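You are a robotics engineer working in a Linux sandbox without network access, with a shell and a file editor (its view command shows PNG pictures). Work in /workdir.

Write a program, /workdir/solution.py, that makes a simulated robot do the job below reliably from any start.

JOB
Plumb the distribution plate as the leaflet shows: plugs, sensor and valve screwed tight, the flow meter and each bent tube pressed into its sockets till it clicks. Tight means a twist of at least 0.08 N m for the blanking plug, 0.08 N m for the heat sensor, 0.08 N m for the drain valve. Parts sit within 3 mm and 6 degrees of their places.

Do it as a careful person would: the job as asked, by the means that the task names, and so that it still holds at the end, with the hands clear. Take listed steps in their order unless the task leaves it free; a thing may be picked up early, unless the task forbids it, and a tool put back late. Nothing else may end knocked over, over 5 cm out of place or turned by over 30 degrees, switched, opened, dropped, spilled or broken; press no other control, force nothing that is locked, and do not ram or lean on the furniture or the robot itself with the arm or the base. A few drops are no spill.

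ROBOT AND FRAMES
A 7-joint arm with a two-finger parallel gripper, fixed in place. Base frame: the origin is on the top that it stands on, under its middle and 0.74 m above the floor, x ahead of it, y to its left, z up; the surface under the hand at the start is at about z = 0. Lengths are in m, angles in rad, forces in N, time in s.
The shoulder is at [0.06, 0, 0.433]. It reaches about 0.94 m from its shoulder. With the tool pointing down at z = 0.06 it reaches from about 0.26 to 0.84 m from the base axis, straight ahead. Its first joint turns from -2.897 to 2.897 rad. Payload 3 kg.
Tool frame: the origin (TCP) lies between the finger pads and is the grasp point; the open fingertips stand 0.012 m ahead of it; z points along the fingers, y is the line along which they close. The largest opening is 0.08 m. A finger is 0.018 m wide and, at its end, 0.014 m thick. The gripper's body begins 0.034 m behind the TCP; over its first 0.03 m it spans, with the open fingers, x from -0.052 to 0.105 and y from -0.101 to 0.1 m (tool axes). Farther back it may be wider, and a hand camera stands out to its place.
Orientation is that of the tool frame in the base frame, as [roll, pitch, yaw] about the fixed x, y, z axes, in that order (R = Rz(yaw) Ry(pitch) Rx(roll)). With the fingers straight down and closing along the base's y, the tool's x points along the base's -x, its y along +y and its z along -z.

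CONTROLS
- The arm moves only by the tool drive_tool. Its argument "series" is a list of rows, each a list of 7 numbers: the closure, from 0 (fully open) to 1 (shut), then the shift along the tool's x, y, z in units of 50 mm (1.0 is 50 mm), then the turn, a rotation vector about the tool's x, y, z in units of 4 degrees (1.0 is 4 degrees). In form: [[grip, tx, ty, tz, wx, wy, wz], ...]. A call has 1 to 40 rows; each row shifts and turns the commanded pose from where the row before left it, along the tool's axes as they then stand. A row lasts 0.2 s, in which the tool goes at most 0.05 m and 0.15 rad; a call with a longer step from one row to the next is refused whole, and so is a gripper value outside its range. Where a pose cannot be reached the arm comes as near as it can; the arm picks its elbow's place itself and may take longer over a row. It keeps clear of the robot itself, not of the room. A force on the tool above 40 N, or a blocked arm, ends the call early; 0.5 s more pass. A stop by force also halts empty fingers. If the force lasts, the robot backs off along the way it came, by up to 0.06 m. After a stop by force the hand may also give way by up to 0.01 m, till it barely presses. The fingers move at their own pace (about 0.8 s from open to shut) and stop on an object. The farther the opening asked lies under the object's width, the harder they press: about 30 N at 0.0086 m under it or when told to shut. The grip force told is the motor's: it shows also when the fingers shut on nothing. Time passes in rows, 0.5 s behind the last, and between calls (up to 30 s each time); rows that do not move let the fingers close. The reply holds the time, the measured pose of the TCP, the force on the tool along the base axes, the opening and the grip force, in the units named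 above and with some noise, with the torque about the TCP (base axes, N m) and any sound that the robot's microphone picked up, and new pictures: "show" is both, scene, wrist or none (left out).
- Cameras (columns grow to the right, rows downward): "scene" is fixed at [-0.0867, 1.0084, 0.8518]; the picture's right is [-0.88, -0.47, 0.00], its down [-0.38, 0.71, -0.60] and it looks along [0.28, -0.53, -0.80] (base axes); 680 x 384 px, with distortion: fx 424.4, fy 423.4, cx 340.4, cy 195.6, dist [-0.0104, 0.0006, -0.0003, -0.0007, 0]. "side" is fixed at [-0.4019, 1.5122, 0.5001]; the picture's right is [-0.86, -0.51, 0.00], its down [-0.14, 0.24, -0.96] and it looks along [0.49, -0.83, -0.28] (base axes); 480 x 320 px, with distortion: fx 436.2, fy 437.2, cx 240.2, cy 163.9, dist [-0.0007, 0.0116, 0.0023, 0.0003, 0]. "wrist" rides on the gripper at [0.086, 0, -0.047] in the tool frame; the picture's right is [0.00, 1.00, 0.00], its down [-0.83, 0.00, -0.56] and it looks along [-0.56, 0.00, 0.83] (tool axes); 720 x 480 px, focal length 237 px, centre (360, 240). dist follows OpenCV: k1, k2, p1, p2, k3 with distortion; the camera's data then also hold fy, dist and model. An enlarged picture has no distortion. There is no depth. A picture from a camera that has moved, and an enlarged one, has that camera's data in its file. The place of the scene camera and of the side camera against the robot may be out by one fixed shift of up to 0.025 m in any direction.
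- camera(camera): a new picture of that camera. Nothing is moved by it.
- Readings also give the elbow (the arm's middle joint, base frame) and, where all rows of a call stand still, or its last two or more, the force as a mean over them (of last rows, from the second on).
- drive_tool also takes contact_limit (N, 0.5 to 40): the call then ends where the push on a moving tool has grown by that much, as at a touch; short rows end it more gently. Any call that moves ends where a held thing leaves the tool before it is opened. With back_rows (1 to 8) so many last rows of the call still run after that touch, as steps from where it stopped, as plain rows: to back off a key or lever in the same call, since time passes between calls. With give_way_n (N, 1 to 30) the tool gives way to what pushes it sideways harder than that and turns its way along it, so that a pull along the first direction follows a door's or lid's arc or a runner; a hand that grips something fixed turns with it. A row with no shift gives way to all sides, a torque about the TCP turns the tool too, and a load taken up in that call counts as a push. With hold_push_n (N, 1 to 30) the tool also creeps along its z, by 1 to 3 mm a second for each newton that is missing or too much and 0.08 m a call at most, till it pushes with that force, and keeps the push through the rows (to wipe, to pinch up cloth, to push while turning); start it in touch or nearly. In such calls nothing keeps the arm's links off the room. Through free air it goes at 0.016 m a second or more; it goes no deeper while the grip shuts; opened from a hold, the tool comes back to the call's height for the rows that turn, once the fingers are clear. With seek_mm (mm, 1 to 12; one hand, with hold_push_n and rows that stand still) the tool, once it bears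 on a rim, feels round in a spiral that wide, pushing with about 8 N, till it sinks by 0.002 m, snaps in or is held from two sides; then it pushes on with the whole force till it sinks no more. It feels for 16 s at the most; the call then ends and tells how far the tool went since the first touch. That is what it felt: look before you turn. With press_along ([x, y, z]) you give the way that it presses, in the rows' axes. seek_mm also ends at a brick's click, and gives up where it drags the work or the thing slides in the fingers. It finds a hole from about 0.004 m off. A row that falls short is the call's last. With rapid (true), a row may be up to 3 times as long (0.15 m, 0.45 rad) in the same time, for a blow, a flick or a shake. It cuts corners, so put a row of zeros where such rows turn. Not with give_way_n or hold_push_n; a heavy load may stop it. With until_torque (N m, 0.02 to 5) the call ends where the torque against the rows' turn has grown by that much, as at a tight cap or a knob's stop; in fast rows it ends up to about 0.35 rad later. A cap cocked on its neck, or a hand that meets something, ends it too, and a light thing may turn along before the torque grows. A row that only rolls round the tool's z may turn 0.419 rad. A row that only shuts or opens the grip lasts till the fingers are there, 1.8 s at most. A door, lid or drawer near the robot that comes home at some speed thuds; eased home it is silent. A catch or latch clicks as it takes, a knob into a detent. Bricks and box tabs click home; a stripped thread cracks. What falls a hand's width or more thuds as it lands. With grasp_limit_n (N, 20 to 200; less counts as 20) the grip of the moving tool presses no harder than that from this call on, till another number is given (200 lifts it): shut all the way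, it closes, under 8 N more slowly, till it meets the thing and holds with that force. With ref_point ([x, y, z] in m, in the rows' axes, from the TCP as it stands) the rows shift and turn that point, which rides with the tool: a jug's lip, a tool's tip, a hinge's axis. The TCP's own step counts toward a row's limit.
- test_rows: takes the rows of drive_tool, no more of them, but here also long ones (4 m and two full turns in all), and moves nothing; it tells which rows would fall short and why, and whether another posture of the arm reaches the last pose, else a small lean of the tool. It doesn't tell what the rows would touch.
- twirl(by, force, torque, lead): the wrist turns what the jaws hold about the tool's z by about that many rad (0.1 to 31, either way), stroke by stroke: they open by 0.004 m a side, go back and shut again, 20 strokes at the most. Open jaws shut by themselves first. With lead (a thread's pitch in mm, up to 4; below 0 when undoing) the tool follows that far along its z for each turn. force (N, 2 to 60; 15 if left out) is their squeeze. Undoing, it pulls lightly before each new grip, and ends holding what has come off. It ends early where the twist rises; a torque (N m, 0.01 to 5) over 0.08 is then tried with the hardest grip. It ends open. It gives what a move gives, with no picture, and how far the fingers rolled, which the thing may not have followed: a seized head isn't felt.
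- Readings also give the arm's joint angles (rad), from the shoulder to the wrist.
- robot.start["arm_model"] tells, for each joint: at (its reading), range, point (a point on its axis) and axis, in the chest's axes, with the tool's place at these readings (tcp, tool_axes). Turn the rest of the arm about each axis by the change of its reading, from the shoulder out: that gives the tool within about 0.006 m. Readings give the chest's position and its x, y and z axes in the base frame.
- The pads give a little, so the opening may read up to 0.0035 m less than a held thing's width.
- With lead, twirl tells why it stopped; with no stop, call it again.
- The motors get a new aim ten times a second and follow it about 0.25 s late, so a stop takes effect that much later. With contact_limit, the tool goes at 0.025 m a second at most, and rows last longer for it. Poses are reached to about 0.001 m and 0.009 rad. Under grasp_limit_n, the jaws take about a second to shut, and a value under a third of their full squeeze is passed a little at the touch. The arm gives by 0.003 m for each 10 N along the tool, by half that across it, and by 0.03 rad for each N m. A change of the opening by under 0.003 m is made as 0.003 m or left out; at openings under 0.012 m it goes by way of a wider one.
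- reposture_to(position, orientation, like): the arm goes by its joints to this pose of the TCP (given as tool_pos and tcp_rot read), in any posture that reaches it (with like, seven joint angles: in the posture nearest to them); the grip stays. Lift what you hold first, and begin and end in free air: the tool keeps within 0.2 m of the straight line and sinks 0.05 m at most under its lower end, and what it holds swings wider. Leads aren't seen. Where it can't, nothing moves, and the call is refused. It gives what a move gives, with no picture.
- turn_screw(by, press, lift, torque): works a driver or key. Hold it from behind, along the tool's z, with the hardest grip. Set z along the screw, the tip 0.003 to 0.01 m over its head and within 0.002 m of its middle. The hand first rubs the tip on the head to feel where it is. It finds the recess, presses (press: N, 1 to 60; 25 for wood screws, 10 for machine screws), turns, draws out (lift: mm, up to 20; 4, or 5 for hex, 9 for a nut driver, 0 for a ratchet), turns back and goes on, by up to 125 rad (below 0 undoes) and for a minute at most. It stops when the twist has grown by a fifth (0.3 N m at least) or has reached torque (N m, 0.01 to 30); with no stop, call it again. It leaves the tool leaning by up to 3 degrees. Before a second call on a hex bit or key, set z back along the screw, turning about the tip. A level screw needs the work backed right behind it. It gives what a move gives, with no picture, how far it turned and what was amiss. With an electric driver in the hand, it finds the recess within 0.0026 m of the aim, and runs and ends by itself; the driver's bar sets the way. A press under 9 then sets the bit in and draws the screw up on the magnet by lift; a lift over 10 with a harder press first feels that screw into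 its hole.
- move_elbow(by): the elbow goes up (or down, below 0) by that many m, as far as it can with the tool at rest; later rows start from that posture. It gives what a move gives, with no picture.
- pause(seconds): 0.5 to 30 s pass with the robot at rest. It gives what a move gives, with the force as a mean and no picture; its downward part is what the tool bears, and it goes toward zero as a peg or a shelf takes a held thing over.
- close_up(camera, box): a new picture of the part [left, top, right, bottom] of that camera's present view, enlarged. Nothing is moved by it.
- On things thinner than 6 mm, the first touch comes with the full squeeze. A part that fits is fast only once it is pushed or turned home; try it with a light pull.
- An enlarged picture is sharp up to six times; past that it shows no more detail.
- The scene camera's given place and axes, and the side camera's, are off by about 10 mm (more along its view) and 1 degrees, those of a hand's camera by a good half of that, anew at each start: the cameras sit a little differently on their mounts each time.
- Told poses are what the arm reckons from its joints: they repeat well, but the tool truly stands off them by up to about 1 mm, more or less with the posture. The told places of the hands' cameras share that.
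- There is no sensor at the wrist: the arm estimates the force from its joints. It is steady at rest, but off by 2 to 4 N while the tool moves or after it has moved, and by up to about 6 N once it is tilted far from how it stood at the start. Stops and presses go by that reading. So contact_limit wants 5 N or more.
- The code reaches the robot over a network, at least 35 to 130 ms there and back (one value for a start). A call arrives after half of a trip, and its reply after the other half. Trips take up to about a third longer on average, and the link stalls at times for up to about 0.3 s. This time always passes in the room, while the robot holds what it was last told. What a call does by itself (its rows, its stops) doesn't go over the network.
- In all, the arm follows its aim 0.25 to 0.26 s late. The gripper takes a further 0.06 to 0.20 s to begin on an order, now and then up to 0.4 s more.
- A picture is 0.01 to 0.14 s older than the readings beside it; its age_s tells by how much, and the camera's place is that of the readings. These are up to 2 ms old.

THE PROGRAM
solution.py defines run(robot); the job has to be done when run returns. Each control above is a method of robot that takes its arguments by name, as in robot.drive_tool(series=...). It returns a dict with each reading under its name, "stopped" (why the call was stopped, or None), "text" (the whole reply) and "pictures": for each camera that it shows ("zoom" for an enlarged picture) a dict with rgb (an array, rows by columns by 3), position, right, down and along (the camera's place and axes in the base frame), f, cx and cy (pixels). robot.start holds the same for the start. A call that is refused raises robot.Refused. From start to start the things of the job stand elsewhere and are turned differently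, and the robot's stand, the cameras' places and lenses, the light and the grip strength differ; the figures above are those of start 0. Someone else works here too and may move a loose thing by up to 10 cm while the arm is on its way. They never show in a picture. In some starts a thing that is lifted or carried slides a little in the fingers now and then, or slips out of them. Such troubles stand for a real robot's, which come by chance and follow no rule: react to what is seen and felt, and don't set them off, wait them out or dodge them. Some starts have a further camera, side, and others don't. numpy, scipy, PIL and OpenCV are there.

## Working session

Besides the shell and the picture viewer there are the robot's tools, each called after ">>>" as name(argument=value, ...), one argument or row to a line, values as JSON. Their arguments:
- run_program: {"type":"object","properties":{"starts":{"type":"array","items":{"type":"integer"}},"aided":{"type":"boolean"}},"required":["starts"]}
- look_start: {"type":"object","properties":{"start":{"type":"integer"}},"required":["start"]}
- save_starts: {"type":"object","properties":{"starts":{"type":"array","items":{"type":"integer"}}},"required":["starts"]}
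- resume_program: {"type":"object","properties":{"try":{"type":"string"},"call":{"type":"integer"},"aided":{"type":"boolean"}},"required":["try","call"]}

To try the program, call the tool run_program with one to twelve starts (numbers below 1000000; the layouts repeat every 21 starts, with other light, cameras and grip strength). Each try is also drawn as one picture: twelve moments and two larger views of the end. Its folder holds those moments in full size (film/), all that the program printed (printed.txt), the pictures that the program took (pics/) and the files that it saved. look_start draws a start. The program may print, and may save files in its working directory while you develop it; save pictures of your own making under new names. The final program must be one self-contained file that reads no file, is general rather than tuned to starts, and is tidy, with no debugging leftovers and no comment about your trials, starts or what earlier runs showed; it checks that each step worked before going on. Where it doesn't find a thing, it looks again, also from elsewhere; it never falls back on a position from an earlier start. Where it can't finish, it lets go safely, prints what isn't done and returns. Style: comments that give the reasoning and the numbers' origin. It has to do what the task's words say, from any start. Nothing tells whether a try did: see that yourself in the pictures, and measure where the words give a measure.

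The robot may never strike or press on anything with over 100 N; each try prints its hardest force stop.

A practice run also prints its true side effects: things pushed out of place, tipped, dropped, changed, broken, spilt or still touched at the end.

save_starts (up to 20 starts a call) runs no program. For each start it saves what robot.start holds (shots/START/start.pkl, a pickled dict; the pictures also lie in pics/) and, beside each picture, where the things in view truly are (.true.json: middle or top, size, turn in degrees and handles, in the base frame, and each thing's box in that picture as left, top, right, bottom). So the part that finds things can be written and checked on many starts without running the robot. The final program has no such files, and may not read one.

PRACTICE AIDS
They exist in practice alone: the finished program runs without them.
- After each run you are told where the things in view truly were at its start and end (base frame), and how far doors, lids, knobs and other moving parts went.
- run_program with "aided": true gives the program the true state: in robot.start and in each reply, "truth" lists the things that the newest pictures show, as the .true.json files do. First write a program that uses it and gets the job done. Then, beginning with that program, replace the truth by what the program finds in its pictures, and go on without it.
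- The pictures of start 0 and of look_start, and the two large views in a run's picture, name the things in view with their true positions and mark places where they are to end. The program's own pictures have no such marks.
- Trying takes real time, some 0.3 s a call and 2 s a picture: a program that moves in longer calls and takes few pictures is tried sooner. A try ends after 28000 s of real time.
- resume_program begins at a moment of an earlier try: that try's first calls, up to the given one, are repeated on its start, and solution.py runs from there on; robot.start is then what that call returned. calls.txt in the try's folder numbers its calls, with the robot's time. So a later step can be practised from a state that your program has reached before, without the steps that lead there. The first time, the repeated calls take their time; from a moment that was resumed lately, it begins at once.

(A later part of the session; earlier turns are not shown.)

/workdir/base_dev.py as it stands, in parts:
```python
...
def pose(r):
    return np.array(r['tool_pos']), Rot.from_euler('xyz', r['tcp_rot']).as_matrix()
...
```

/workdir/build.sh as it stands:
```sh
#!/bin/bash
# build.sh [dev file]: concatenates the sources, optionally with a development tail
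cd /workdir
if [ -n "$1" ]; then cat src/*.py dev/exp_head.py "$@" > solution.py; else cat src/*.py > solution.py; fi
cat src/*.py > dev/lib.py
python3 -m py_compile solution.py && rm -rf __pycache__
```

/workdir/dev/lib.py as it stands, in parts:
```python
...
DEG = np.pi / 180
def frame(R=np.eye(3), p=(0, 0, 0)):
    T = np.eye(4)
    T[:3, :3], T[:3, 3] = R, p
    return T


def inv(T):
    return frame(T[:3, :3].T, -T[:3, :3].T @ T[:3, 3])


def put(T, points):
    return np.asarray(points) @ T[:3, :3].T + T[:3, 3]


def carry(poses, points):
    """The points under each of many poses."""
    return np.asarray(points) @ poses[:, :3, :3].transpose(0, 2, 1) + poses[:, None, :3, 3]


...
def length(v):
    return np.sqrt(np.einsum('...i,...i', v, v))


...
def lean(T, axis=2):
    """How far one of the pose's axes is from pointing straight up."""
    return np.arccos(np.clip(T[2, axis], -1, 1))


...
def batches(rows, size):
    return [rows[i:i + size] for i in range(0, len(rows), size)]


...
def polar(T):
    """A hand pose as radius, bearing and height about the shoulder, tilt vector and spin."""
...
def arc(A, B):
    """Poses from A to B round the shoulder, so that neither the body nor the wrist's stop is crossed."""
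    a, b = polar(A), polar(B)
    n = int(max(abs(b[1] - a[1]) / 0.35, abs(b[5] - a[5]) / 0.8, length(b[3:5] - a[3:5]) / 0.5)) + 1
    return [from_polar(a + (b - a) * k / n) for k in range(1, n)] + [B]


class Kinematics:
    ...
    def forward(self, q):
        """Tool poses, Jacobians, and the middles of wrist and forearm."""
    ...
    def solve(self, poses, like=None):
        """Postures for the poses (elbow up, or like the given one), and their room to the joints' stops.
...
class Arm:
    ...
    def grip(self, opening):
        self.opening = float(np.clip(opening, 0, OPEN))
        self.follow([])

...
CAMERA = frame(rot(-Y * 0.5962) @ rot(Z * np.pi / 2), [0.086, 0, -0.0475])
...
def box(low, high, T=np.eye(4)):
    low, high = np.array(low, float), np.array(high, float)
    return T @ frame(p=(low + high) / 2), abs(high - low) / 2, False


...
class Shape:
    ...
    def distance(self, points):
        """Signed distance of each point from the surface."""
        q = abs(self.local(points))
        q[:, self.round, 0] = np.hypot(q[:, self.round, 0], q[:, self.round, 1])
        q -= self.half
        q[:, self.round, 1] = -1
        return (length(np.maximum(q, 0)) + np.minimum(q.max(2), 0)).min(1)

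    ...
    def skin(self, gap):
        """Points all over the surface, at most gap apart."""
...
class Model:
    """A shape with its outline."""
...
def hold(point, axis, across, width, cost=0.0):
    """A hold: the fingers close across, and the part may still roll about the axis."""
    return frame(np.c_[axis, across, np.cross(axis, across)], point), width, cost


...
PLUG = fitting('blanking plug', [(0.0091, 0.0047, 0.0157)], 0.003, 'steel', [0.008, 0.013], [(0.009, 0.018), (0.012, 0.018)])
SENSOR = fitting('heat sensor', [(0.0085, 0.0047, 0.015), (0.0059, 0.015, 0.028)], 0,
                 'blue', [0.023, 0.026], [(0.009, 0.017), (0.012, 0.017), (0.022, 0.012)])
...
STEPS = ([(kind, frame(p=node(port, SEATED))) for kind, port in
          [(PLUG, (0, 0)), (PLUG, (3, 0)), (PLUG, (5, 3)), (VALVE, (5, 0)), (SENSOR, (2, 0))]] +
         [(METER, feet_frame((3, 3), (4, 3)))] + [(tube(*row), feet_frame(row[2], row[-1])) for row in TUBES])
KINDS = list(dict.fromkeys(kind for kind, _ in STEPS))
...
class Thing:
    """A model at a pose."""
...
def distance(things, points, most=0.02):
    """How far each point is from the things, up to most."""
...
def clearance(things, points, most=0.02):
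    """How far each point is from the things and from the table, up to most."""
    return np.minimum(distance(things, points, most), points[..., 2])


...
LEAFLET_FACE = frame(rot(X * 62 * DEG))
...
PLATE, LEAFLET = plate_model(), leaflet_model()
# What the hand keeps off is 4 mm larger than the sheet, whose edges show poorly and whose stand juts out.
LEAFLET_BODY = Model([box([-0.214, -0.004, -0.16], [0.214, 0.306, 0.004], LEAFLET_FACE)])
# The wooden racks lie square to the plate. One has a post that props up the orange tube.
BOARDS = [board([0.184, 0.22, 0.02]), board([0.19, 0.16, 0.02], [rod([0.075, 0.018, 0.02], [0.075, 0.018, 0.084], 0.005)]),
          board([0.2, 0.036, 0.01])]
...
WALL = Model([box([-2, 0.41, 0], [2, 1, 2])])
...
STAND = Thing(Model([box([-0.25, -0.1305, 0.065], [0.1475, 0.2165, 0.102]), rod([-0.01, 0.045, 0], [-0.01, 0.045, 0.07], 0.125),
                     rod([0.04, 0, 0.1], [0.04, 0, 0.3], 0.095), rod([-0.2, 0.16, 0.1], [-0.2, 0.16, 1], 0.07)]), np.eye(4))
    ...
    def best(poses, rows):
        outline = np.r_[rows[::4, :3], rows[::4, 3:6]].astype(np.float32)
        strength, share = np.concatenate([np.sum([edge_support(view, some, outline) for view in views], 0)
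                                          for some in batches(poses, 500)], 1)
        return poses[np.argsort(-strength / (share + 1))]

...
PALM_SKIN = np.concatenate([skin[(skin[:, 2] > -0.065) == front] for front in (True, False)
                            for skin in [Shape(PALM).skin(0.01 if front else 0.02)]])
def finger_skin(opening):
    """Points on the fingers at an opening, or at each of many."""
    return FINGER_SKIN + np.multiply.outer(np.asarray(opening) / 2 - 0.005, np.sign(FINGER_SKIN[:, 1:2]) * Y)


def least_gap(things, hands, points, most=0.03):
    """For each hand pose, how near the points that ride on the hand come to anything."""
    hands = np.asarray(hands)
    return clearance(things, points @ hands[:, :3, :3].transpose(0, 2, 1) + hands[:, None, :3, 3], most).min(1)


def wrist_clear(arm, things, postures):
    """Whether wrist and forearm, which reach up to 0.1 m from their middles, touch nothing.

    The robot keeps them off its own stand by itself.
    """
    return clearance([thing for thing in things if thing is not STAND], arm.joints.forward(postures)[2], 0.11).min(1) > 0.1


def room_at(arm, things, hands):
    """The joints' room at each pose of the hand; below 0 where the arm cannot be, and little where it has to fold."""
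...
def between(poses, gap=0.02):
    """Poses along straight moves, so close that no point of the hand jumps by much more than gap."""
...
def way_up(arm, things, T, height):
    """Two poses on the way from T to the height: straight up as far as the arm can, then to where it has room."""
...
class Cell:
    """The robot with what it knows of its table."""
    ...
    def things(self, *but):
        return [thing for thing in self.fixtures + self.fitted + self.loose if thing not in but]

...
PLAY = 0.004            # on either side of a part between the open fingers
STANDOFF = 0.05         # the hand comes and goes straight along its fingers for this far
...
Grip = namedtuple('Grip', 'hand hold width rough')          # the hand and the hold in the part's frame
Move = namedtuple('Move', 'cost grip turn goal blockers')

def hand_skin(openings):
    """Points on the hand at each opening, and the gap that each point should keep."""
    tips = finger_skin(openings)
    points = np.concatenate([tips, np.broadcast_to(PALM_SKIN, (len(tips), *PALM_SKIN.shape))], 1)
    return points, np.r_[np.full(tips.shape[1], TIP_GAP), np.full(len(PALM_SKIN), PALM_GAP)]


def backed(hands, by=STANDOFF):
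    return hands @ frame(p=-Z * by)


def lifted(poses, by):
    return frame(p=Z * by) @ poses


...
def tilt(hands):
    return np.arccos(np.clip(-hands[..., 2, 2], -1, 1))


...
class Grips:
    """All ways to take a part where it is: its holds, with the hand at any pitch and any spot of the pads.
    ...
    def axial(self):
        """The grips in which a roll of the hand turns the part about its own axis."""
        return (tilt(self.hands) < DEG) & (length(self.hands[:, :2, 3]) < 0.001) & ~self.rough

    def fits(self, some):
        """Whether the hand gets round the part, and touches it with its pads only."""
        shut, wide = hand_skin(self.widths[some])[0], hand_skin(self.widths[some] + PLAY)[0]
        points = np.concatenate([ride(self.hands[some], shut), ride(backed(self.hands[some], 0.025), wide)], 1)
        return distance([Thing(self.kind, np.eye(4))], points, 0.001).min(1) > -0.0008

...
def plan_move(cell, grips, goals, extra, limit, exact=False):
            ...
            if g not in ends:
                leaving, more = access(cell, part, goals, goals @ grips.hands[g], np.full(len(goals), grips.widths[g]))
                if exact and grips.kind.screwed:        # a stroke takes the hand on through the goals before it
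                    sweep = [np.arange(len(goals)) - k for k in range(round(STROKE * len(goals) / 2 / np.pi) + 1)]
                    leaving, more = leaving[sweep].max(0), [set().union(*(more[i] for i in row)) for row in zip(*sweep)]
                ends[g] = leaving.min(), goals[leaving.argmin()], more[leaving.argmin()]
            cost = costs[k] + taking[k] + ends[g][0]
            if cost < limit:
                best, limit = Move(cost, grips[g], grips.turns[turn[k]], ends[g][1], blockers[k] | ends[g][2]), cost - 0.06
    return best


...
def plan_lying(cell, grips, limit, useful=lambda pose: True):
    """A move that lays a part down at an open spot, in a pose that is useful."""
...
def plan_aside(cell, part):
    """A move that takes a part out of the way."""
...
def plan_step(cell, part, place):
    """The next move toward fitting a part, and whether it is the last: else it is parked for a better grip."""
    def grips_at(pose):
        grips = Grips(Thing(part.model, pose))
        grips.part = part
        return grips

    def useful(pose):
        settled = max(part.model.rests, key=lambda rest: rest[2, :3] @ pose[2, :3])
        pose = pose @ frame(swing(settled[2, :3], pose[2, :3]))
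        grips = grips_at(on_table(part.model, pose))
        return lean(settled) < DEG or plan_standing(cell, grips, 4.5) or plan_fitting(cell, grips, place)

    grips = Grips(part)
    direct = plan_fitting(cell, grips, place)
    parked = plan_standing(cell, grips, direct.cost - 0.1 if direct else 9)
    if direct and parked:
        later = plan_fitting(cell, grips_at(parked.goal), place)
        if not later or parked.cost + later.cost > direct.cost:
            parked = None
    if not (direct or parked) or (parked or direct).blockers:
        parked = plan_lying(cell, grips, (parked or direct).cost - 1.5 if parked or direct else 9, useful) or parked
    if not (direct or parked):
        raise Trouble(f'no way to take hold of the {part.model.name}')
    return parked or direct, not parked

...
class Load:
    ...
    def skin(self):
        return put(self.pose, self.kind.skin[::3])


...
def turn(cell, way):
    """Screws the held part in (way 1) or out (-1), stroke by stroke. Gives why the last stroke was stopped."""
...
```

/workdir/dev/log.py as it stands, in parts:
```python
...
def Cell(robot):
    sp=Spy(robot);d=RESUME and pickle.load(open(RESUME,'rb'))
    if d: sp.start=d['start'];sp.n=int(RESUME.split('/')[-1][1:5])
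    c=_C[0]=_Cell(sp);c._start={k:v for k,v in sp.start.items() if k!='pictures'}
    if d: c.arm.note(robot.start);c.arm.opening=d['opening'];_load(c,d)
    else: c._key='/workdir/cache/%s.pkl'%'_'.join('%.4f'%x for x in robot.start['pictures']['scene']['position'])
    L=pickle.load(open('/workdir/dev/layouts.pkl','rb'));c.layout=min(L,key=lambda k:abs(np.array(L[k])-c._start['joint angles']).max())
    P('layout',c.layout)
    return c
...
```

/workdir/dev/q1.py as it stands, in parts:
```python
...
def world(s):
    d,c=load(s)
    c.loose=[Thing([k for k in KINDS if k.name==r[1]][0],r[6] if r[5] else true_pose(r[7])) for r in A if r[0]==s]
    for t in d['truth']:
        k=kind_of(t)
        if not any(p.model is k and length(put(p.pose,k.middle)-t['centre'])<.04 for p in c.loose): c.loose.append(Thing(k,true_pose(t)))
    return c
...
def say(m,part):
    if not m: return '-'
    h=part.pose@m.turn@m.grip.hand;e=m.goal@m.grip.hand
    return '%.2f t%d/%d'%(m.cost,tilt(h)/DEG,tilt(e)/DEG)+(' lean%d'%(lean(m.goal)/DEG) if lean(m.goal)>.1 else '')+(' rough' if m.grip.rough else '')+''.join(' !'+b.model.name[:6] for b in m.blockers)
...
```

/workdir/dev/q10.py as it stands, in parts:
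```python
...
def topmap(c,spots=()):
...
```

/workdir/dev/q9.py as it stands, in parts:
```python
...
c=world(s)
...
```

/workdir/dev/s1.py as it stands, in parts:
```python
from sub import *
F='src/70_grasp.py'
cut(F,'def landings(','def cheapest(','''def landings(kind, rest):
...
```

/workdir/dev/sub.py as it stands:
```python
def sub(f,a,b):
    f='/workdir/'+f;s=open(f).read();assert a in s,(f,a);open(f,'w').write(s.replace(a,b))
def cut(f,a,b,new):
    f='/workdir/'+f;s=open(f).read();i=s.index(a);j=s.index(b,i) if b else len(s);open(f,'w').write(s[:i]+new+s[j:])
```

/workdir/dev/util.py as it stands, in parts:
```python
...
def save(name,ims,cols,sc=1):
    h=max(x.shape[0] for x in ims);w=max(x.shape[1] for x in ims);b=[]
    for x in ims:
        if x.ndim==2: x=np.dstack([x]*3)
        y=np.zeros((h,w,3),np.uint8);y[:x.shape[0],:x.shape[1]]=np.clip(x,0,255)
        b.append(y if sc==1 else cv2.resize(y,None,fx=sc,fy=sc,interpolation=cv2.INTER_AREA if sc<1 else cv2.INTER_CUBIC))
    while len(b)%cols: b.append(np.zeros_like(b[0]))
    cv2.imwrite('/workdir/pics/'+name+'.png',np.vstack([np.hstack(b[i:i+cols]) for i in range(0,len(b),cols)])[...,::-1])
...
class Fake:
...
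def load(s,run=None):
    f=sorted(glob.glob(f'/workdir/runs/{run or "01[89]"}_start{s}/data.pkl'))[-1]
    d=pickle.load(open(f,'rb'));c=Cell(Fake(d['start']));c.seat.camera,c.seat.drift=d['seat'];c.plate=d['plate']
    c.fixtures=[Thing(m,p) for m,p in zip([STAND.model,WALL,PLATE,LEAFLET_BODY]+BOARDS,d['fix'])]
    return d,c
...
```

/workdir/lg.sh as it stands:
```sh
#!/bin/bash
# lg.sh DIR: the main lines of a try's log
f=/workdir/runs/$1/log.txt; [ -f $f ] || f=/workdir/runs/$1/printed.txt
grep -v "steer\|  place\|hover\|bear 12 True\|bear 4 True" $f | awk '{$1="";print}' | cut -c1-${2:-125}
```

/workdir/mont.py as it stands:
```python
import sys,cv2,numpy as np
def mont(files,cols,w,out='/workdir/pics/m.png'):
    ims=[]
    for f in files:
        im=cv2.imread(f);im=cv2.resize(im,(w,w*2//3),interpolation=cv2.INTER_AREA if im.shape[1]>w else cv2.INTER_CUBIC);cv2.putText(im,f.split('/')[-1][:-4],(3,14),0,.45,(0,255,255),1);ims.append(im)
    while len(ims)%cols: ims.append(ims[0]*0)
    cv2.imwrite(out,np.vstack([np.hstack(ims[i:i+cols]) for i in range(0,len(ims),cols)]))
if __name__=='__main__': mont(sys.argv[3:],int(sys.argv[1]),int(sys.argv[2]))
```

```bash
cd /workdir; cat >> dev/util.py <<'E'
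KN={k.name:k for k in KINDS}
def cell_from(f):
    d=pickle.load(open(f,'rb'));c=Cell(Fake(d['start']));c.seat.camera,c.seat.drift=d['seat'];c.plate=d['plate']
    c.fixtures=[STAND]+[Thing(m,p) for m,p in zip([WALL,PLATE,LEAFLET_BODY]+BOARDS,d['fix'][1:])]
    c.loose=[Thing(KN[n],p) for n,p in d['loose']];c.fitted=[Thing(KN[n],p) for n,p in d['fitted']]
    return c
def ck(run,i=-1): return sorted(glob.glob(f'/workdir/runs/{run}/k*_cell.pkl'))[i]
FIX=['stand','wall','plate','leaflet','b0','b1','b2']
def names(c): return dict(zip(map(id,c.fixtures),FIX))|{id(t):t.model.name for t in c.loose+c.fitted}
E
cat dev/q3.py dev/q9.py dev/q10.py; ./lg.sh 028_start26 | grep "plan\|aside\|again" | head -12;  ./lg.sh 028_start33 | grep "plan\|aside\|again" | head -16; ./lg.sh 028_start32 | grep "plan\|aside\|again" | head -36
```

```text
from q1 import *
def nm(k): return k.name.split()[k.screwed or k is METER]
def one(s):
    c=world(s);o=[];t0=time.time();n=0
    for kind,place in STEPS:
        if not any(p.model is kind for p in c.loose): o.append('NO '+kind.name);continue
        t=time.time();part=[p for p in c.loose if p.model is kind][0];P=c.plate@place;l=[]
        for it in range(7):
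            c.waiting=[]
            try: m,last=plan_step(c,part,P)
            except Trouble as e: l.append('FAIL');break
            p=part
            while m and m.blockers:
                l.append('[%s]'%say(m,p));c.waiting.append(p);p=min(m.blockers,key=lambda b:-b.model.size);last=False
                try: m=plan_aside(c,p)
                except Trouble: m=None
            if not m: l.append('STUCK '+nm(p.model));break
            l.append(('' if p is part else nm(p.model)+':')+say(m,p));p.pose=m.goal if last else settle(p.model,m.goal);n+=1
            if last: break
        if len(l)>1 or l==['FAIL'] or m.cost>.8: o.append(nm(kind)+' '+' > '.join(l)+(' %ds'%(time.time()-t) if time.time()-t>15 else ''))
        c.loose.remove(part);c.fitted.append(Thing(kind,P))
    return '%d %ds n%d | '%(s,time.time()-t0,n)+' | '.join(o)
for r in pmap(one,list(map(int,sys.argv[1:])) or STARTS): print(r,flush=True)
from q1 import *
import lib
s=int(sys.argv[1]);N=int(sys.argv[2])
c=world(s)
for kind,place in STEPS[:N]:
    part=[p for p in c.loose if p.model is kind][0];P=c.plate@place
    for it in range(5):
        c.waiting=[];m,last=plan_step(c,part,P);p=part
        while m.blockers:
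            c.waiting.append(p);p=min(m.blockers,key=lambda b:-b.model.size);last=False;m=plan_aside(c,p)
        p.pose=m.goal if last else settle(p.model,m.goal)
        if last: break
    c.loose.remove(part);c.fitted.append(Thing(kind,P))
c.waiting=[]
print([(t.model.name,put(inv(c.plate),put(t.pose,t.model.middle))*1e3) for t in c.loose])
kind,place=STEPS[N];part=[p for p in c.loose if p.model is kind][0];P=c.plate@place;g=Grips(part)
print(put(inv(c.plate),open_spots(c,part)),[lean(r)/DEG for r in kind.rests])
pm=lib.plan_move
def spy(cell,grips,goals,extra,limit,exact=False):
    m=pm(cell,grips,goals,extra,limit,exact);print('  ',put(inv(c.plate),grips.starts[0][:3,3])*1e3,'->',len(goals),int(lean(goals[0])/DEG) if len(goals) else '',exact,round(limit,2),m and (round(m.cost,2),put(inv(c.plate),m.goal[:3,3])*1e3,[b.model.name for b in m.blockers]));return m
lib.plan_move=spy
try: plan_step(c,part,P)
except Trouble as e: print(e)
from q1 import *
S=[21,23,25,26,28,29,32,33,36];ims=[]
def topmap(c,spots=()):
    xs,ys=np.arange(-.6,.7,.003),np.arange(.42,-.45,-.003)
    P=put(c.plate,np.stack(list(np.meshgrid(xs,ys))+[np.zeros((len(ys),len(xs)))],-1))
    H=sum((distance(c.things(),P+Z*z,.01)<.003)*1. for z in np.arange(.005,.12,.01))
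    im=np.dstack([255-70*H**.5]*3);r=length(P[...,:2]-SHOULDER)
    for R in .25,.43,.63,.78: im[abs(r-R)<.002]=[0,150,0]
    im[np.argmin(abs(ys+.39))]=[0,0,255]
    for p in spots: im[length(P-p)<.012]=[255,0,0]
    return im
if __name__=='__main__':
  for s in S:
    c=world(s);ims.append(topmap(c,open_spots(c,[p for p in c.loose if p.model is METER][0])))
  save('spots',ims,3)
 77 plan plug 0.63 t0/0 hold [ 0. 0. 12.] True
 again, since no clear way to a pose.
 90 plan plug 0.63 t0/0 hold [ 0. 0. 12.] True
 309 plan plug 0.63 t0/0 hold [ 0. 0. 12.] True
 551 plan plug 1.92 t15/15 hold [ 0. 0. 12.] False
 601 plan plug 1.62 t0/0 hold [ 0. 0. 12.] False
 644 plan plug 1.62 t0/0 hold [ 0. 0. 12.] False
 689 plan plug 1.62 t0/0 hold [ 0. 0. 12.] False
 734 plan plug 1.62 t0/0 hold [ 0. 0. 12.] False
 774 plan plug 1.62 t0/0 hold [ 0. 0. 12.] False
 815 plan plug 1.62 t0/0 hold [ 0. 0. 12.] False
 862 plan plug 1.62 t0/0 hold [ 0. 0. 12.] False
 91 plan plug 0.27 t0/0 hold [ 0. 0. 12.] True
 311 plan plug 0.28 t0/0 hold [ 0. 0. 12.] True
 550 plan plug 0.40 t0/0 hold [ 0. 0. 12.] True
 768 plan valve 1.27 t7/7 hold [ 0. 0. 28.] False
 817 plan valve 0.52 t0/0 hold [ 0. 0. 18.] True
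 1042 plan sensor 0.11 t0/0 hold [ 0. 0. 12.] True
 again, since no clear way to a pose.
 1058 plan sensor 0.11 t0/0 hold [ 0. 0. 12.] True
 1282 plan meter 0.33 t24/0 hold [ 0. 0. 30.] True
 1357 EXC call 548 Trouble ['work_on', 'advance', 'plan_step']
 again, since no way to take hold of the blue tube.
 1378 EXC call 555 Trouble ['work_on', 'advance', 'plan_step']
 again, since no way to take hold of the blue tube.
 1399 EXC call 563 Trouble ['work_on', 'advance', 'plan_step']
 again, since no way to take hold of the blue tube.
 1419 EXC call 572 Trouble ['work_on', 'advance', 'plan_step']
 82 plan plug 0.65 t0/0 hold [ 0. 0. 12.] True
 315 plan plug 1.75 t7/7 hold [ 0. 0. 12.] False
 361 plan plug 0.33 t0/0 hold [ 0. 0. 12.] True
 582 plan plug 0.35 t0/0 hold [ 0. 0. 12.] True
 824 plan valve 1.10 t17/0 hold [ 0. 0. 28.] True
 1052 plan sensor 0.49 t0/0 hold [ 0. 0. 12.] True
 1283 plan meter 0.09 t0/0 hold [ 0. 0. 30.] True
 1354 plan blue 0.35 t7/7 hold [-0. 0. 40.] True
 1432 plan white 0.14 t0/0 hold [-0. 0. 40.] True
 1514 plan red 0.46 t0/0 hold [ 0. 0. 40.] True
 1591 plan green 0.44 t0/0 hold [20. -0. 62.] True
 1674 plan gold 0.30 t0/0 hold [ 0. -0. 62.] True
 1749 plan silver 0.53 t2/0 hold [30. -0. 84.] True
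 1822 plan orange 1.60 t39/25 hold [-45. 22. 84.] True
 again, since no clear way to a pose.
 1844 plan orange 1.69 t29/36 hold [-45. 22. 84.] True
 again, since a pose is out of reach.
 1873 plan orange 1.68 t26/41 hold [-45. 22. 84.] True
 again, since a pose is out of reach.
 1898 plan orange 1.63 t16/56 hold [-45. 22. 84.] True
 again, since the orange tube did not click.
```

```bash
cd /workdir; ./build.sh; cat > dev/y1.py <<'E'
from util import *
from q10 import topmap
import lib
def why(c,part,hands,width):
    N=names(c);skin,gaps=hand_skin(np.array([width+2*PLAY]))
    for h in hands:
        o={}
        for back, up in (0, 0), (STANDOFF, 0), (0, 0.025), (0, 0.06), (STANDOFF, 0.05):
            pts=put(lifted(backed(h,back),up),skin[0])
            for t in c.things(part):
                g=(distance([t],pts,.01)-gaps).min()
                if g<.001: o[N[id(t)]]=round(min(o.get(N[id(t)],9),g*1e3),1)
        print((polar(h)[[0,5]]),'tilt%d'%(tilt(h)/DEG),room_at(c.arm,c.fixtures,[h,backed(h),lifted(backed(h),.03)]),o)
if __name__=='__main__':
    c=cell_from(ck('028_start26'));part=[p for p in c.loose if p.model is PLUG][0];g=Grips(part);i=np.flatnonzero(g.axial());print(len(i),g.hands[i][:,:3,3]*1e3)
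    i=i[np.argmax(g.hands[i][:,2,3])]
    why(c,part,c.plate@STEPS[2][1]@PLUG.turns@g.hands[i],.018)
    a=topmap(c)
    c=cell_from(ck('028_start33'));part=[p for p in c.loose if p.model.colour=='blue' and not p.model.screwed][0];g=Grips(part)
    print(put(inv(c.fixtures[3].pose),put(part.pose,part.model.feet))*1e3)
    save('m',[a,topmap(c)],2)
E
cd dev; python3 y1.py
```

```text
3 [[ 0.   0.  16.5]
 [ 0.   0.  15. ]
 [ 0.   0.  19.5]]
[0.44 2.48] tilt0 [0.57 0.51 0.47] {'orange tube': np.float64(-2.4)}
[0.44 2.74] tilt0 [0.57 0.51 0.47] {}
[0.44 3.  ] tilt0 [0.57 0.51 0.47] {}
[0.44 3.26] tilt0 [0.39 0.39 0.39] {'orange tube': np.float64(-0.3)}
[0.44 3.52] tilt0 [0.12 0.12 0.12] {'orange tube': np.float64(-5.4)}
[0.44 3.79] tilt0 [ 0. -1. -1.] {'orange tube': np.float64(-6.6)}
[ 0.44 -2.24] tilt0 [ 0. -1. -1.] {'orange tube': np.float64(-7.7)}
[ 0.44 -1.97] tilt0 [0.1 0.1 0.1] {'orange tube': np.float64(-7.1)}
[ 0.44 -1.71] tilt0 [0.36 0.36 0.36] {'orange tube': np.float64(-6.6)}
[ 0.44 -1.45] tilt0 [0.57 0.5  0.47] {'orange tube': np.float64(-6.6)}
[ 0.44 -1.19] tilt0 [0.57 0.5  0.47] {'orange tube': np.float64(-6.6)}
[ 0.44 -0.93] tilt0 [0.57 0.5  0.47] {'orange tube': np.float64(-6.5)}
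[ 0.44 -0.66] tilt0 [0.57 0.5  0.47] {'orange tube': np.float64(-2.4)}
[ 0.44 -0.4 ] tilt0 [0.57 0.5  0.47] {}
[ 0.44 -0.14] tilt0 [0.57 0.5  0.47] {}
[0.44 0.12] tilt0 [0.57 0.51 0.47] {'orange tube': np.float64(-0.3)}
[0.44 0.38] tilt0 [0.57 0.51 0.47] {'orange tube': np.float64(-5.4)}
[0.44 0.64] tilt0 [0.57 0.51 0.47] {'orange tube': np.float64(-6.6)}
[0.44 0.91] tilt0 [0.57 0.51 0.47] {'orange tube': np.float64(-7.7)}
[0.44 1.17] tilt0 [0.57 0.51 0.47] {'orange tube': np.float64(-7.1)}
[0.44 1.43] tilt0 [0.57 0.51 0.47] {'orange tube': np.float64(-6.6)}
[0.44 1.69] tilt0 [0.57 0.51 0.47] {'orange tube': np.float64(-6.6)}
[0.44 1.95] tilt0 [0.57 0.51 0.47] {'orange tube': np.float64(-6.6)}
[0.44 2.21] tilt0 [0.57 0.51 0.47] {'orange tube': np.float64(-6.5)}
[[ 79.49 -29.5   -0.28]
 [179.49 -28.84  -0.28]]
```

View /workdir/pics/m.png

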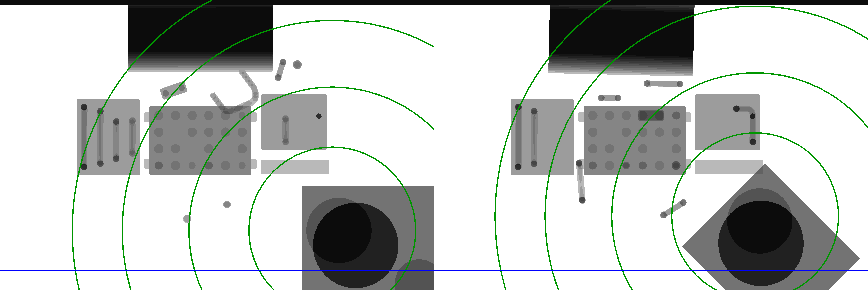

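```bash
cd /workdir; cat > /tmp/ed.py <<'E'
import sys; sys.path.insert(0,'/workdir/dev')
from sub import *
cut('src/45_world.py','# What the hand keeps off is 4','# The wooden racks','''# What the hand keeps off is 4 mm wider than the sheet, whose side edges show poorly, and has the stand's ledge.
LEAFLET_BODY = Model([box([-0.214, 0, -0.16], [0.214, 0.306, 0], LEAFLET_FACE), box([-0.214, -0.005, 0], [0.214, 0.01, 0.006])])
''')
sub('src/70_grasp.py',"Move = namedtuple('Move', 'cost grip turn goal blockers')","Move = namedtuple('Move', 'cost leaving grip turn goal blockers')       # leaving is the goal's share of the cost")
sub('src/70_grasp.py',"Move(cost, grips[g],","Move(cost, ends[g][0], grips[g],")
sub('src/70_grasp.py','''    if not (direct or parked) or (parked or direct).blockers:
        parked = plan_lying(cell, grips, (parked or direct).cost - 1.5 if parked or direct else 9, useful) or parked
''','''    best = parked or direct
    if not best or best.blockers:       # getting it out as it lies may be easier than clearing the way
        parked = plan_lying(cell, grips, best.cost - best.leaving - 1.5 if best else 9, useful) or parked
''')
E
python3 /tmp/ed.py; ./build.sh; cat dev/q1.py; cat > dev/y2.py <<'E'
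from q1 import *
from y1 import why
import lib
c=cell_from(ck('028_start26'));part=[p for p in c.loose if p.model is PLUG][0];m,l=plan_step(c,part,c.plate@STEPS[2][1]);print(say(m,part),l)
c.waiting=[part];o=list(m.blockers)[0];print(say(plan_aside(c,o),o))
c=cell_from(ck('028_start33'));part=[p for p in c.loose if p.model is STEPS[6][0]][0]
m,l=plan_step(c,part,c.plate@STEPS[6][1]);print(say(m,part),l,m.grip.hand);why(c,part,[part.pose@m.grip.hand],.0135)
E
cd dev; python3 y2.py
```

```text
import os;os.environ['OMP_NUM_THREADS']=os.environ['OPENBLAS_NUM_THREADS']='1'
from util import *
A=pickle.load(open('close_e,plug.pkl','rb'))
for f in 'close_meter,or.pkl','close_meter,se.pkl':
    B=pickle.load(open(f,'rb'));keys={(r[0],r[1]) for r in B}
    A=[r for r in A if (r[0],r[1]) not in keys]+B
def world(s):
    d,c=load(s)
    c.loose=[Thing([k for k in KINDS if k.name==r[1]][0],r[6] if r[5] else true_pose(r[7])) for r in A if r[0]==s]
    for t in d['truth']:
        k=kind_of(t)
        if not any(p.model is k and length(put(p.pose,k.middle)-t['centre'])<.04 for p in c.loose): c.loose.append(Thing(k,true_pose(t)))
    return c
def settle(kind,pose):
    r=max(kind.rests,key=lambda rest: rest[2, :3] @ pose[2, :3]);return on_table(kind,pose @ frame(swing(r[2, :3], pose[2, :3])))
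def say(m,part):
    if not m: return '-'
    h=part.pose@m.turn@m.grip.hand;e=m.goal@m.grip.hand
    return '%.2f t%d/%d'%(m.cost,tilt(h)/DEG,tilt(e)/DEG)+(' lean%d'%(lean(m.goal)/DEG) if lean(m.goal)>.1 else '')+(' rough' if m.grip.rough else '')+''.join(' !'+b.model.name[:6] for b in m.blockers)
def one(s):
    c=world(s);o=[];t0=time.time()
    for kind,place in STEPS:
        t=time.time();part=[p for p in c.loose if p.model is kind][0];g=Grips(kind);P=c.plate@place
        m=plan_fitting(c,part,g,P);p=plan_parking(c,part,g,(m.cost-.3) if m else 8)
        if not m or m.cost>.7 or p or time.time()-t>4: o.append('%s(%d) %s'%(kind.name.split()[kind.screwed or kind is METER],lean(part.pose)/DEG,say(m,part))+(' P '+say(p,part) if p else '')+(' %ds'%(time.time()-t) if time.time()-t>4 else ''))
        c.loose.remove(part);c.fitted.append(Thing(kind,P))
    return '%d %ds | '%(s,time.time()-t0)+' | '.join(o)
if __name__=='__main__':
  for r in pmap(one,list(map(int,sys.argv[1:])) or STARTS): print(r,flush=True)
3.77 t11/0 !orange True
1.66 t7/2 lean64Traceback (most recent call last):
  File "/workdir/dev/y2.py", line 7, in <module>
    m,l=plan_step(c,part,c.plate@STEPS[6][1]);print(say(m,part),l,m.grip.hand);why(c,part,[part.pose@m.grip.hand],.0135)
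        ~~~~~~~~~^^^^^^^^^^^^^^^^^^^^^^^^^^^^
  File "/workdir/dev/lib.py", line 1883, in plan_step
    raise Trouble(f'no way to take hold of the {part.model.name}')
lib.Trouble: no way to take hold of the blue tube
```

```bash
cd /workdir; cat > dev/y2.py <<'E'
from q1 import *
from y1 import why
import lib
c=cell_from(ck('028_start33'));part=[p for p in c.loose if p.model is STEPS[6][0]][0]
g=Grips(part);idx=np.flatnonzero(np.isfinite(g.tilts[0]));print(len(idx))
idx=np.concatenate([s[g.fits(s)] for s in batches(idx,200)]);print(len(idx))
skin,gaps=hand_skin(np.array([.0135+2*PLAY]));S=[]
for s in batches(idx,200):
    pts=carry(part.pose@g.hands[s],skin[0]);S.append((clearance(c.fixtures+c.fitted,pts,.01)-gaps).min(1))
S=np.concatenate(S)
for k in np.argsort(-S)[:8]:
    i=idx[k];print('%.1f'%(S[k]*1e3),g[i].hold[:3,3]*1e3,g.hands[i][:3,2],g.hands[i][:3,1],end=' ');why(c,part,[part.pose@g.hands[i]],.0135)
c=world(33);part=[p for p in c.loose if p.model is STEPS[6][0]][0];print(put(inv(c.fixtures[3].pose),put(part.pose,part.model.feet))*1e3)
c.fixtures[3].model=LEAFLET
m,l=plan_step(c,part,c.plate@STEPS[6][1]);print(say(m,part),l,m.grip.hand,m.grip.hold);why(c,part,[part.pose@m.grip.hand],.0135)
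E
cd dev; python3 y2.py
```

```text
7440
3218
-0.5 [50.   0.  23.4] [-0.43  0.25 -0.87] [0.5  0.87 0.  ] [0.45 3.67] tilt30 [-1. -1. -1.] {'blanking plug': np.float64(-0.5)}
-2.0 [50.   0.  23.4] [-0.46  0.19 -0.87] [0.38 0.92 0.  ] [0.45 3.8 ] tilt30 [-1. -1. -1.] {'leaflet': np.float64(-2.0)}
-2.1 [50.   0.  19.4] [-0.46  0.19 -0.87] [0.38 0.92 0.  ] [0.45 3.8 ] tilt30 [-1. -1. -1.] {'leaflet': np.float64(-2.1), 'blanking plug': np.float64(-0.2)}
-3.4 [20.   0.  40.3] [ 0.    0.38 -0.92] [0.   0.92 0.38] [ 0.47 -2.15] tilt22 [-1. -1. -1.] {'blanking plug': np.float64(-3.4), 'flow meter': np.float64(-0.4)}
-3.4 [20.   0.  40.3] [ 0.    0.38 -0.92] [ 0.   -0.92 -0.38] [0.47 0.99] tilt22 [0.18 0.23 0.27] {'blanking plug': np.float64(-3.4), 'flow meter': np.float64(-0.4)}
-4.4 [20.   0.  40.3] [ 0.    0.38 -0.92] [0.   0.92 0.38] [ 0.47 -2.16] tilt22 [-1. -1. -1.] {'plate': np.float64(0.7), 'blanking plug': np.float64(-4.4), 'flow meter': np.float64(-4.1)}
-4.4 [20.   0.  40.3] [ 0.    0.38 -0.92] [ 0.   -0.92 -0.38] [0.47 0.98] tilt22 [0.19 0.24 0.28] {'plate': np.float64(0.7), 'blanking plug': np.float64(-4.4), 'flow meter': np.float64(-4.1)}
-4.4 [20.   0.  40.3] [ 0.    0.26 -0.97] [0.   0.97 0.26] [ 0.47 -2.15] tilt14 [0. 0. 0.] {'leaflet': np.float64(-4.4)}
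[[180.7  -28.64  -0.64]
 [ 80.7  -29.14  -0.58]]
1.18 t22/22 True [[-1.    0.    0.    0.01]
 [-0.    0.92 -0.38  0.  ]
 [-0.   -0.38 -0.92  0.05]
 [ 0.    0.    0.    1.  ]] [[ 1.    0.   -0.    0.01]
 [ 0.    0.92  0.38  0.  ]
 [ 0.   -0.38  0.92  0.04]
 [ 0.    0.    0.    1.  ]]
[0.49 0.93] tilt22 [0.25 0.3  0.36] {'plate': np.float64(0.0)}
```

```bash
cd /workdir; grep -h -B3 -A2 EXC runs/028_start26/printed.txt | cut -c1-140 | head -8;  grep -h -B3 -A2 "EXC.*travel" runs/028_start33/printed.txt | cut -c1-140| head -8; ./lg.sh 028_start33 | grep -A12 "plan meter"; ls runs/028_start26/ | grep -v "^[ko]0"; python3 - <<'E'
import json,glob
f=sorted(glob.glob('/workdir/runs/028_start26/pics/*.json'));print(len(f),f[20:30]);print(open(f[25]).read()[:600])
E
```

```text
 278   37 stock ['green', 'red', 'orange', 'blue', 'gold', 'meter', 'white', 'silver', 'sensor', 'valve', 'plug', 'plug', 'plug'] doubt []
 314   77 inspect plug 0.73 [ 309.63 -113.21    7.85] lean 0 err [-0.4 -1.2 -0.1] tilt 0.0/0
 315   77 plan plug 0.63 t0/0 hold [ 0.  0. 12.] True
 319   81 EXC call 46 Trouble ['work_on', 'advance', 'take', 'travel']
Trying again, since no clear way to a pose.
 332   90 inspect plug 0.73 [ 309.6  -112.83    7.85] lean 0 err [-0.4 -0.8 -0.2] tilt 0.2/0
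1312 1024 SEAT valve 0.1 err [-1.   0.2 -0.7] tilt 0.0/0 call 377
1331 1042 inspect sensor 0.64 [ 484.72 -258.65   14.  ] lean 0 err [ 0.7  1.3 -0. ] tilt 0.0/0
1331 1042 plan sensor 0.11 t0/0 hold [ 0.  0. 12.] True
1349 1045 EXC call 408 Trouble ['work_on', 'advance', 'take', 'travel']
Trying again, since no clear way to a pose.
1359 1058 inspect sensor 0.66 [ 484.82 -258.57   14.  ] lean 0 err [ 0.8  1.4 -0. ] tilt 0.1/0
 1282 plan meter 0.33 t24/0 hold [ 0. 0. 30.] True
 1299 took call 499 w 71.7 short [ 0.49 0. -0.06]
 1305 inhand 0.58 #0 [0.72 0.55] [19. 28.] shift [-0.2 -0.2 0.5] rot [ 0.6 -0.8 -0. ] err [-0.9 0.5 -0.3] tilt 0.9/1
 1309 inhand 0.48 #0 [0.55 0.48] [19. 28.] shift [-0.5 -0.3 0.6] rot [ 0.6 -0.7 -0. ] err [-0.6 0.8 -0.4] tilt 0.2/0
 1338 bear 28 True [-4.2 2. 23. ] z 0.1
 1345 SEAT meter -0.4 err [-0.8 0.4 0.2] tilt 0.0/0 call 540
 1357 inspect blue 0.75 [534.88 -86.38 23.53] lean 0 err [-0.1 0.6 -1.6] tilt 0.0/0
 1357 EXC call 548 Trouble ['work_on', 'advance', 'plan_step']
 again, since no way to take hold of the blue tube.
 1378 inspect blue 0.71 [534.53 -86.45 23.53] lean 0 err [-0.5 0.6 -1.6] tilt 0.0/0
 1378 EXC call 555 Trouble ['work_on', 'advance', 'plan_step']
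 again, since no way to take hold of the blue tube.
 1399 inspect blue 0.74 [534.86 -86.46 23.52] lean 0 err [-0.1 0.5 -1.6] tilt 0.0/0
calls.txt
film
film.png
pics
printed.txt
solution.py
144 ['/workdir/runs/028_start26/pics/037_zoom.json', '/workdir/runs/028_start26/pics/039_zoom.json', '/workdir/runs/028_start26/pics/041_zoom.json', '/workdir/runs/028_start26/pics/044_zoom.json', '/workdir/runs/028_start26/pics/045_zoom.json', '/workdir/runs/028_start26/pics/048_zoom.json', '/workdir/runs/028_start26/pics/051_zoom.json', '/workdir/runs/028_start26/pics/053_zoom.json', '/workdir/runs/028_start26/pics/057_zoom.json', '/workdir/runs/028_start26/pics/059_zoom.json']
{"position": [0.2972, -0.0889, 0.2124], "right": [0.866, 0.5001, -0.003], "down": [0.4335, -0.7474, 0.5034], "along": [0.2495, -0.4372, -0.864], "f": 630.9, "cx": 382.7, "cy": 530.7, "age_s": 0.02}
```

```bash
cd /workdir; sed -n 42,50p runs/028_start26/calls.txt | tr '\n' ';'; echo; sed -n 403,412p runs/028_start33/calls.txt| tr '\n' ';'; echo;  sed -n 852,892p runs/028_start32/calls.txt| cut -d' ' -f1,4 | tr '\n' ';'; echo; ls runs/028_start26/k00* runs/028_start33/k0[34]*cell* runs/028_start32/k08*cell*; ls runs/028_start33/pics | sed -n '75,110p' | grep json | tr '\n' ' '
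```

```text
42 75.4 s reposture_to;43 75.5 s close_up;44 77.8 s reposture_to;45 77.9 s close_up;46 81.1 s drive_tool;47 83.5 s reposture_to;48 83.5 s close_up;49 85.9 s reposture_to;50 85.9 s close_up;
403 1049.6 s test_rows;404 1049.8 s test_rows;405 1050.1 s test_rows;406 1050.4 s test_rows;407 1050.7 s test_rows;408 1051.0 s test_rows;409 1051.6 s test_rows;410 1052.5 s drive_tool;411 1052.6 s close_up;412 1055.7 s reposture_to;
852 close_up;853 reposture_to;854 close_up;855 reposture_to;856 close_up;857 drive_tool;858 reposture_to;859 close_up;860 reposture_to;861 close_up;862 reposture_to;863 close_up;864 drive_tool;865 reposture_to;866 test_rows;867 reposture_to;868 close_up;869 reposture_to;870 close_up;871 reposture_to;872 close_up;873 drive_tool;874 reposture_to;875 test_rows;876 reposture_to;877 close_up;878 reposture_to;879 close_up;880 reposture_to;881 close_up;882 drive_tool;883 reposture_to;884 test_rows;885 drive_tool;886 close_up;887 test_rows;888 drive_tool;889 drive_tool;890 drive_tool;891 drive_tool;892 drive_tool;
runs/028_start26/k0039_cell.pkl
runs/028_start26/k0046_cell.pkl
runs/028_start26/k0067_hand.pkl
runs/028_start26/k0072_hand.pkl
runs/028_start32/k0850_cell.pkl
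runs/028_start32/k0857_cell.pkl
runs/028_start32/k0866_cell.pkl
runs/028_start32/k0875_cell.pkl
runs/028_start33/k0303_cell.pkl
runs/028_start33/k0377_cell.pkl
runs/028_start33/k0408_cell.pkl
runs/028_start33/k0482_cell.pkl
146_zoom.json 149_zoom.json 151_zoom.json 154_zoom.json 159_zoom.json 169_zoom.json 170_zoom.json 174_zoom.json 175_zoom.json 237_zoom.json 238_zoom.json 241_zoom.json 243_zoom.json 245_zoom.json 250_zoom.json 260_zoom.json 261_zoom.json 265_zoom.json 
```

```bash
cd /workdir; cat > dev/y3.py <<'E'
from q1 import *
import lib
def setup(run,k,pic,kind,step):
    c=cell_from(f'/workdir/runs/{run}/k{k:04d}_cell.pkl');j=json.load(open(f'/workdir/runs/{run}/pics/{pic:03d}_zoom.json'))
    c.arm.pose=frame(np.c_[j['right'],j['down'],j['along']],j['position'])@inv(CAMERA);U,_,V=np.linalg.svd(c.arm.pose[:3,:3]);c.arm.pose[:3,:3]=U@V
    (c.arm.posture,),r=c.arm.joints.solve([c.arm.pose]);print('now',polar(c.arm.pose),r,c.arm.posture)
    part=min([p for p in c.loose if p.model is kind],key=lambda p:(round(lean(p.pose),2),length(p.pose[:3,3]-c.arm.pose[:3,3])));m,l=plan_step(c,part,c.plate@STEPS[step][1]);print(say(m,part))
    c.arm.width=m.grip.width+.008
    return c,backed(part.pose@m.turn@m.grip.hand)
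def probe(c,goal):
    arm,things=c.arm,c.things();N=names(c);print('goal',polar(goal),arm.joints.solve([goal]))
    points = np.r_[PALM_SKIN, finger_skin(arm.width)]
    hanging = max(-(points @ T[2, :3]).min() for T in (arm.pose, goal));lowest=hanging+.12
    for height in np.arange(max(lowest, min(arm.pose[2, 3], goal[2, 3])), 0.5, 0.06):
        (top, here), (over, there) = way_up(arm, things, arm.pose, height), way_up(arm, things, goal, height)
        (final,), room = arm.joints.solve([there]);(now,), _ = arm.joints.solve([here], arm.posture)
        swept = np.linspace(now, final, int(abs(final - now).sum() / 0.06) + 2);path = [here, *arc(here, there)]
        print('%.2f'%height,polar(top)[[0,2]],polar(here)[[0,2]],polar(over)[[0,2]],polar(there)[[0,2]],room,'up %.3f dn %.3f'%(least_gap(things, between([top, here]),points).min(),least_gap(things, between([there, over]), points).min()),
          'swept %.3f'%least_gap(things, arm.joints.forward(swept)[0], points).min(),wrist_clear(arm, things, swept).all(),'path %.3f %.2f'%(least_gap(things, between(path), points).min(),room_at(arm, things, between(path, 0.06)).min()))
if __name__=='__main__':
  for a in [('028_start26',39,44,PLUG,0),('028_start33',377,None,SENSOR,4),('028_start32',850,None,STEPS[12][0],12)]:
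    a=list(a)
    if a[2] is None: a[2]=sorted(n for n in (int(f.split('/')[-1][:3]) for f in glob.glob(f'/workdir/runs/{a[0]}/pics/*_zoom.json')) if n>a[1])[:3];print(a[2]);a[2]=a[2][-1]
    probe(*setup(*a))
E
cd dev; python3 y3.py; sed -n 376,392p ../runs/028_start33/calls.txt| cut -d' ' -f1,4 | tr '\n' ';'; ls ../runs/028_start26/pics | sed -n '40,56p' | grep json | tr '\n' ' '
```

```text
now [ 0.38 -1.41  0.27  0.   -0.   -1.3 ] [0.27] [-1.41 -0.19  0.    2.77  0.01  0.56  1.29]
0.64 t1/0
goal [ 0.27 -0.42  0.07 -0.01 -0.02  1.28] (array([[-0.38,  0.52, -0.04,  2.95, -0.03, -0.35, -1.24]]), array([0.09]))
0.13 [0.38 0.27] [0.38 0.27] [0.27 0.13] [0.29 0.13] [0.03] up 0.030 dn 0.030 swept 0.030 True path 0.030 0.05
0.19 [0.38 0.27] [0.38 0.27] [0.27 0.19] [0.31 0.19] [0.04] up 0.030 dn 0.030 swept 0.030 True path 0.030 0.05
0.25 [0.38 0.27] [0.38 0.27] [0.27 0.25] [0.31 0.25] [0.03] up 0.030 dn 0.030 swept 0.030 True path 0.030 0.05
0.31 [0.38 0.31] [0.38 0.31] [0.27 0.31] [0.31 0.31] [0.08] up 0.030 dn 0.030 swept 0.030 True path 0.030 0.08
0.37 [0.38 0.37] [0.38 0.37] [0.27 0.37] [0.27 0.37] [0.06] up 0.030 dn 0.030 swept 0.030 True path 0.030 0.06
0.43 [0.38 0.43] [0.38 0.43] [0.27 0.43] [0.27 0.43] [0.19] up 0.030 dn 0.030 swept 0.030 True path 0.030 0.19
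0.49 [0.38 0.49] [0.38 0.49] [0.27 0.49] [0.27 0.49] [0.34] up 0.030 dn 0.030 swept 0.030 True path 0.030 0.34
[425, 426, 433]
now [ 0.5  -0.6   0.14 -0.    0.    1.83] [0.68] [-0.6   0.44 -0.    2.36 -0.    0.35 -1.83]
0.14 t4/0
goal [ 0.5  -0.55  0.07 -0.01  0.07  0.62] (array([[-0.54,  0.65, -0.  ,  2.25, -0.01,  0.31, -0.61]]), array([0.78]))
0.13 [0.5  0.14] [0.5  0.14] [0.5  0.13] [0.5  0.13] [0.72] up 0.030 dn 0.019 swept 0.019 True path 0.019 0.68
0.19 [0.5  0.19] [0.5  0.19] [0.5  0.19] [0.5  0.19] [0.7] up 0.030 dn 0.030 swept 0.030 True path 0.030 0.65
0.25 [0.5  0.25] [0.5  0.25] [0.5  0.25] [0.5  0.25] [0.7] up 0.030 dn 0.030 swept 0.030 True path 0.030 0.65
0.31 [0.5  0.31] [0.5  0.31] [0.5  0.31] [0.5  0.31] [0.73] up 0.030 dn 0.030 swept 0.030 True path 0.030 0.68
0.37 [0.5  0.37] [0.5  0.37] [0.5  0.37] [0.5  0.37] [0.79] up 0.030 dn 0.030 swept 0.030 True path 0.030 0.74
0.43 [0.5  0.43] [0.5  0.43] [0.5  0.43] [0.5  0.43] [0.87] up 0.030 dn 0.030 swept 0.030 True path 0.030 0.82
0.49 [0.5  0.49] [0.5  0.49] [0.5  0.49] [0.5  0.49] [0.99] up 0.030 dn 0.030 swept 0.030 True path 0.030 0.93
[858, 859, 861]
now [ 0.77  0.58  0.25 -0.05  0.05  0.84] [0.77] [ 0.59  0.96 -0.01  1.06 -0.04  1.18 -0.81]
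1.58 t47/29
goal [ 0.32 -1.1   0.08  0.62 -0.54  0.07] (array([[-1.74,  0.51,  0.32,  2.71,  2.05,  0.71, -2.53]]), array([0.33]))
0.16 [0.77 0.25] [0.77 0.25] [0.32 0.16] [0.32 0.16] [0.16] up 0.030 dn 0.030 swept -0.070 True path -0.034 0.16
0.22 [0.77 0.25] [0.77 0.25] [0.32 0.22] [0.32 0.22] [0.06] up 0.030 dn 0.030 swept -0.050 True path -0.014 0.06
0.28 [0.77 0.28] [0.77 0.28] [0.32 0.26] [0.34 0.28] [0.05] up 0.030 dn 0.030 swept -0.040 True path 0.017 0.05
0.34 [0.77 0.34] [0.77 0.34] [0.32 0.26] [0.36 0.34] [0.08] up 0.030 dn 0.030 swept -0.043 True path 0.017 0.08
0.40 [0.77 0.4 ] [0.77 0.4 ] [0.32 0.26] [0.34 0.4 ] [0.04] up 0.030 dn 0.030 swept -0.036 True path 0.025 0.04
0.46 [0.77 0.42] [0.75 0.46] [0.32 0.46] [0.32 0.46] [0.07] up 0.030 dn 0.030 swept -0.006 True path 0.030 0.07
376 close_up;377 close_up;378 test_rows;379 drive_tool;380 reposture_to;381 test_rows;382 drive_tool;383 close_up;384 reposture_to;385 close_up;386 test_rows;387 drive_tool;388 close_up;389 drive_tool;390 test_rows;391 test_rows;392 test_rows;037_zoom.json 039_zoom.json 041_zoom.json 044_zoom.json 045_zoom.json 048_zoom.json 051_zoom.json 053_zoom.json 
```

```bash
cd /workdir; python3 mont.py 3 640 runs/028_start21/o0798_seat0.jpg runs/028_start21/o0798_seat1.jpg $(ls runs/028_start21/o08[23]*_hand0.jpg | tail -1) $(ls runs/028_start21/o08[23]*_hand1.jpg | tail -1) runs/028_start41/o0693_seat0.jpg runs/028_start41/o0693_seat1.jpg; sed -n '/plan red 0.09/,/SEAT red/p' runs/028_start21/printed.txt | cut -c1-700 | grep -v "place\|hover"
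```

```text
2146 1780 plan red 0.09 t0/0 hold [ 0.  0. 40.] True
2156 1794 took call 815 w 12.9 short [-0.36  0.    0.5 ]
2167 1800   inhand 0.65 #0 [0.77 0.72] [10. 11.] shift [-0.7  0.1 -0.1] rot [ 0.3 -0.6  0.1] err [ 0.  -1.6 -2. ] tilt 0.9/0
2173 1804   steer 0.38 [ 0.11  0.22  0.52  0.76 -3.28  1.  ] [-0.5 -1.3  1.4]
2175 1804   inhand 0.66 #0 [0.78 0.73] [10. 11.] shift [-0.7  0.2  0.2] rot [ 0.4 -0.6  0.1] err [ 0.1 -1.1 -1.8] tilt 0.2/1
2180 1808   steer 0.74 [ 0.5   0.52 -0.72  0.07  1.58 -3.44] [-0.9 -1.6  1.3]
2184 1812   steer 0.62 [-0.7  -0.18  0.48  1.07 -2.42 -0.4 ] [ 1.  -1.   0.4]
2188 1815   steer 0.83 [ 0.5   0.42 -0.12  2.07 -3.42 -0.39] [ 0.9 -1.1  1. ]
2199 1824   bear 12 False [-2.7 -6.4 14.6] z 10.3
2206 1826    SEEK t: 1828.8 | tool_pos: [0.3453, 0.5537, 0.0729] | tcp_rot: [-3.141, 0.003, -1.571] | ft_force: [0.0, -1.5, 3.0] | mean force: [-0.6, -2.77, 7.54] | ft_torque: [0.41, 0.28, -0.04] | grip_width: 0.0129 | gripper_force: 40.8 | joint angles: [1.361, 0.857, -0.255, 1.834, 0.41, 0.501, -0.742] | elbow: [0.141, 0.2799, 0.58] | joints allow a turn about the tool's z of: [3.142, -3.665] | the tool went since the first touch: [-0.0005, -0.0003, -0.0088] | chest position: [-0.0, -0.0002, 0.4331] | chest axes: [[1.0, 0.0, 0.0], [0.0, 1.0, 0.0], [0.0, 0.0, 1.0]] | stopped in row 5: it sank and bears again, or is held from two sides; the commanded pose is now the measured one
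2206 1826    STOP 845 drive_tool stopped in row 5: it sank and bears again, or is held from two sides [345.3 553.7  72.9] [0.0, -1.5, 3.0]
2218 1838   bear 28 True [-5.6 -9.  18.5] z -0.2
2228 1846 SEAT red 0.0 err [ 0.  -0.2 -1.7] tilt 0.0/0 call 860
```

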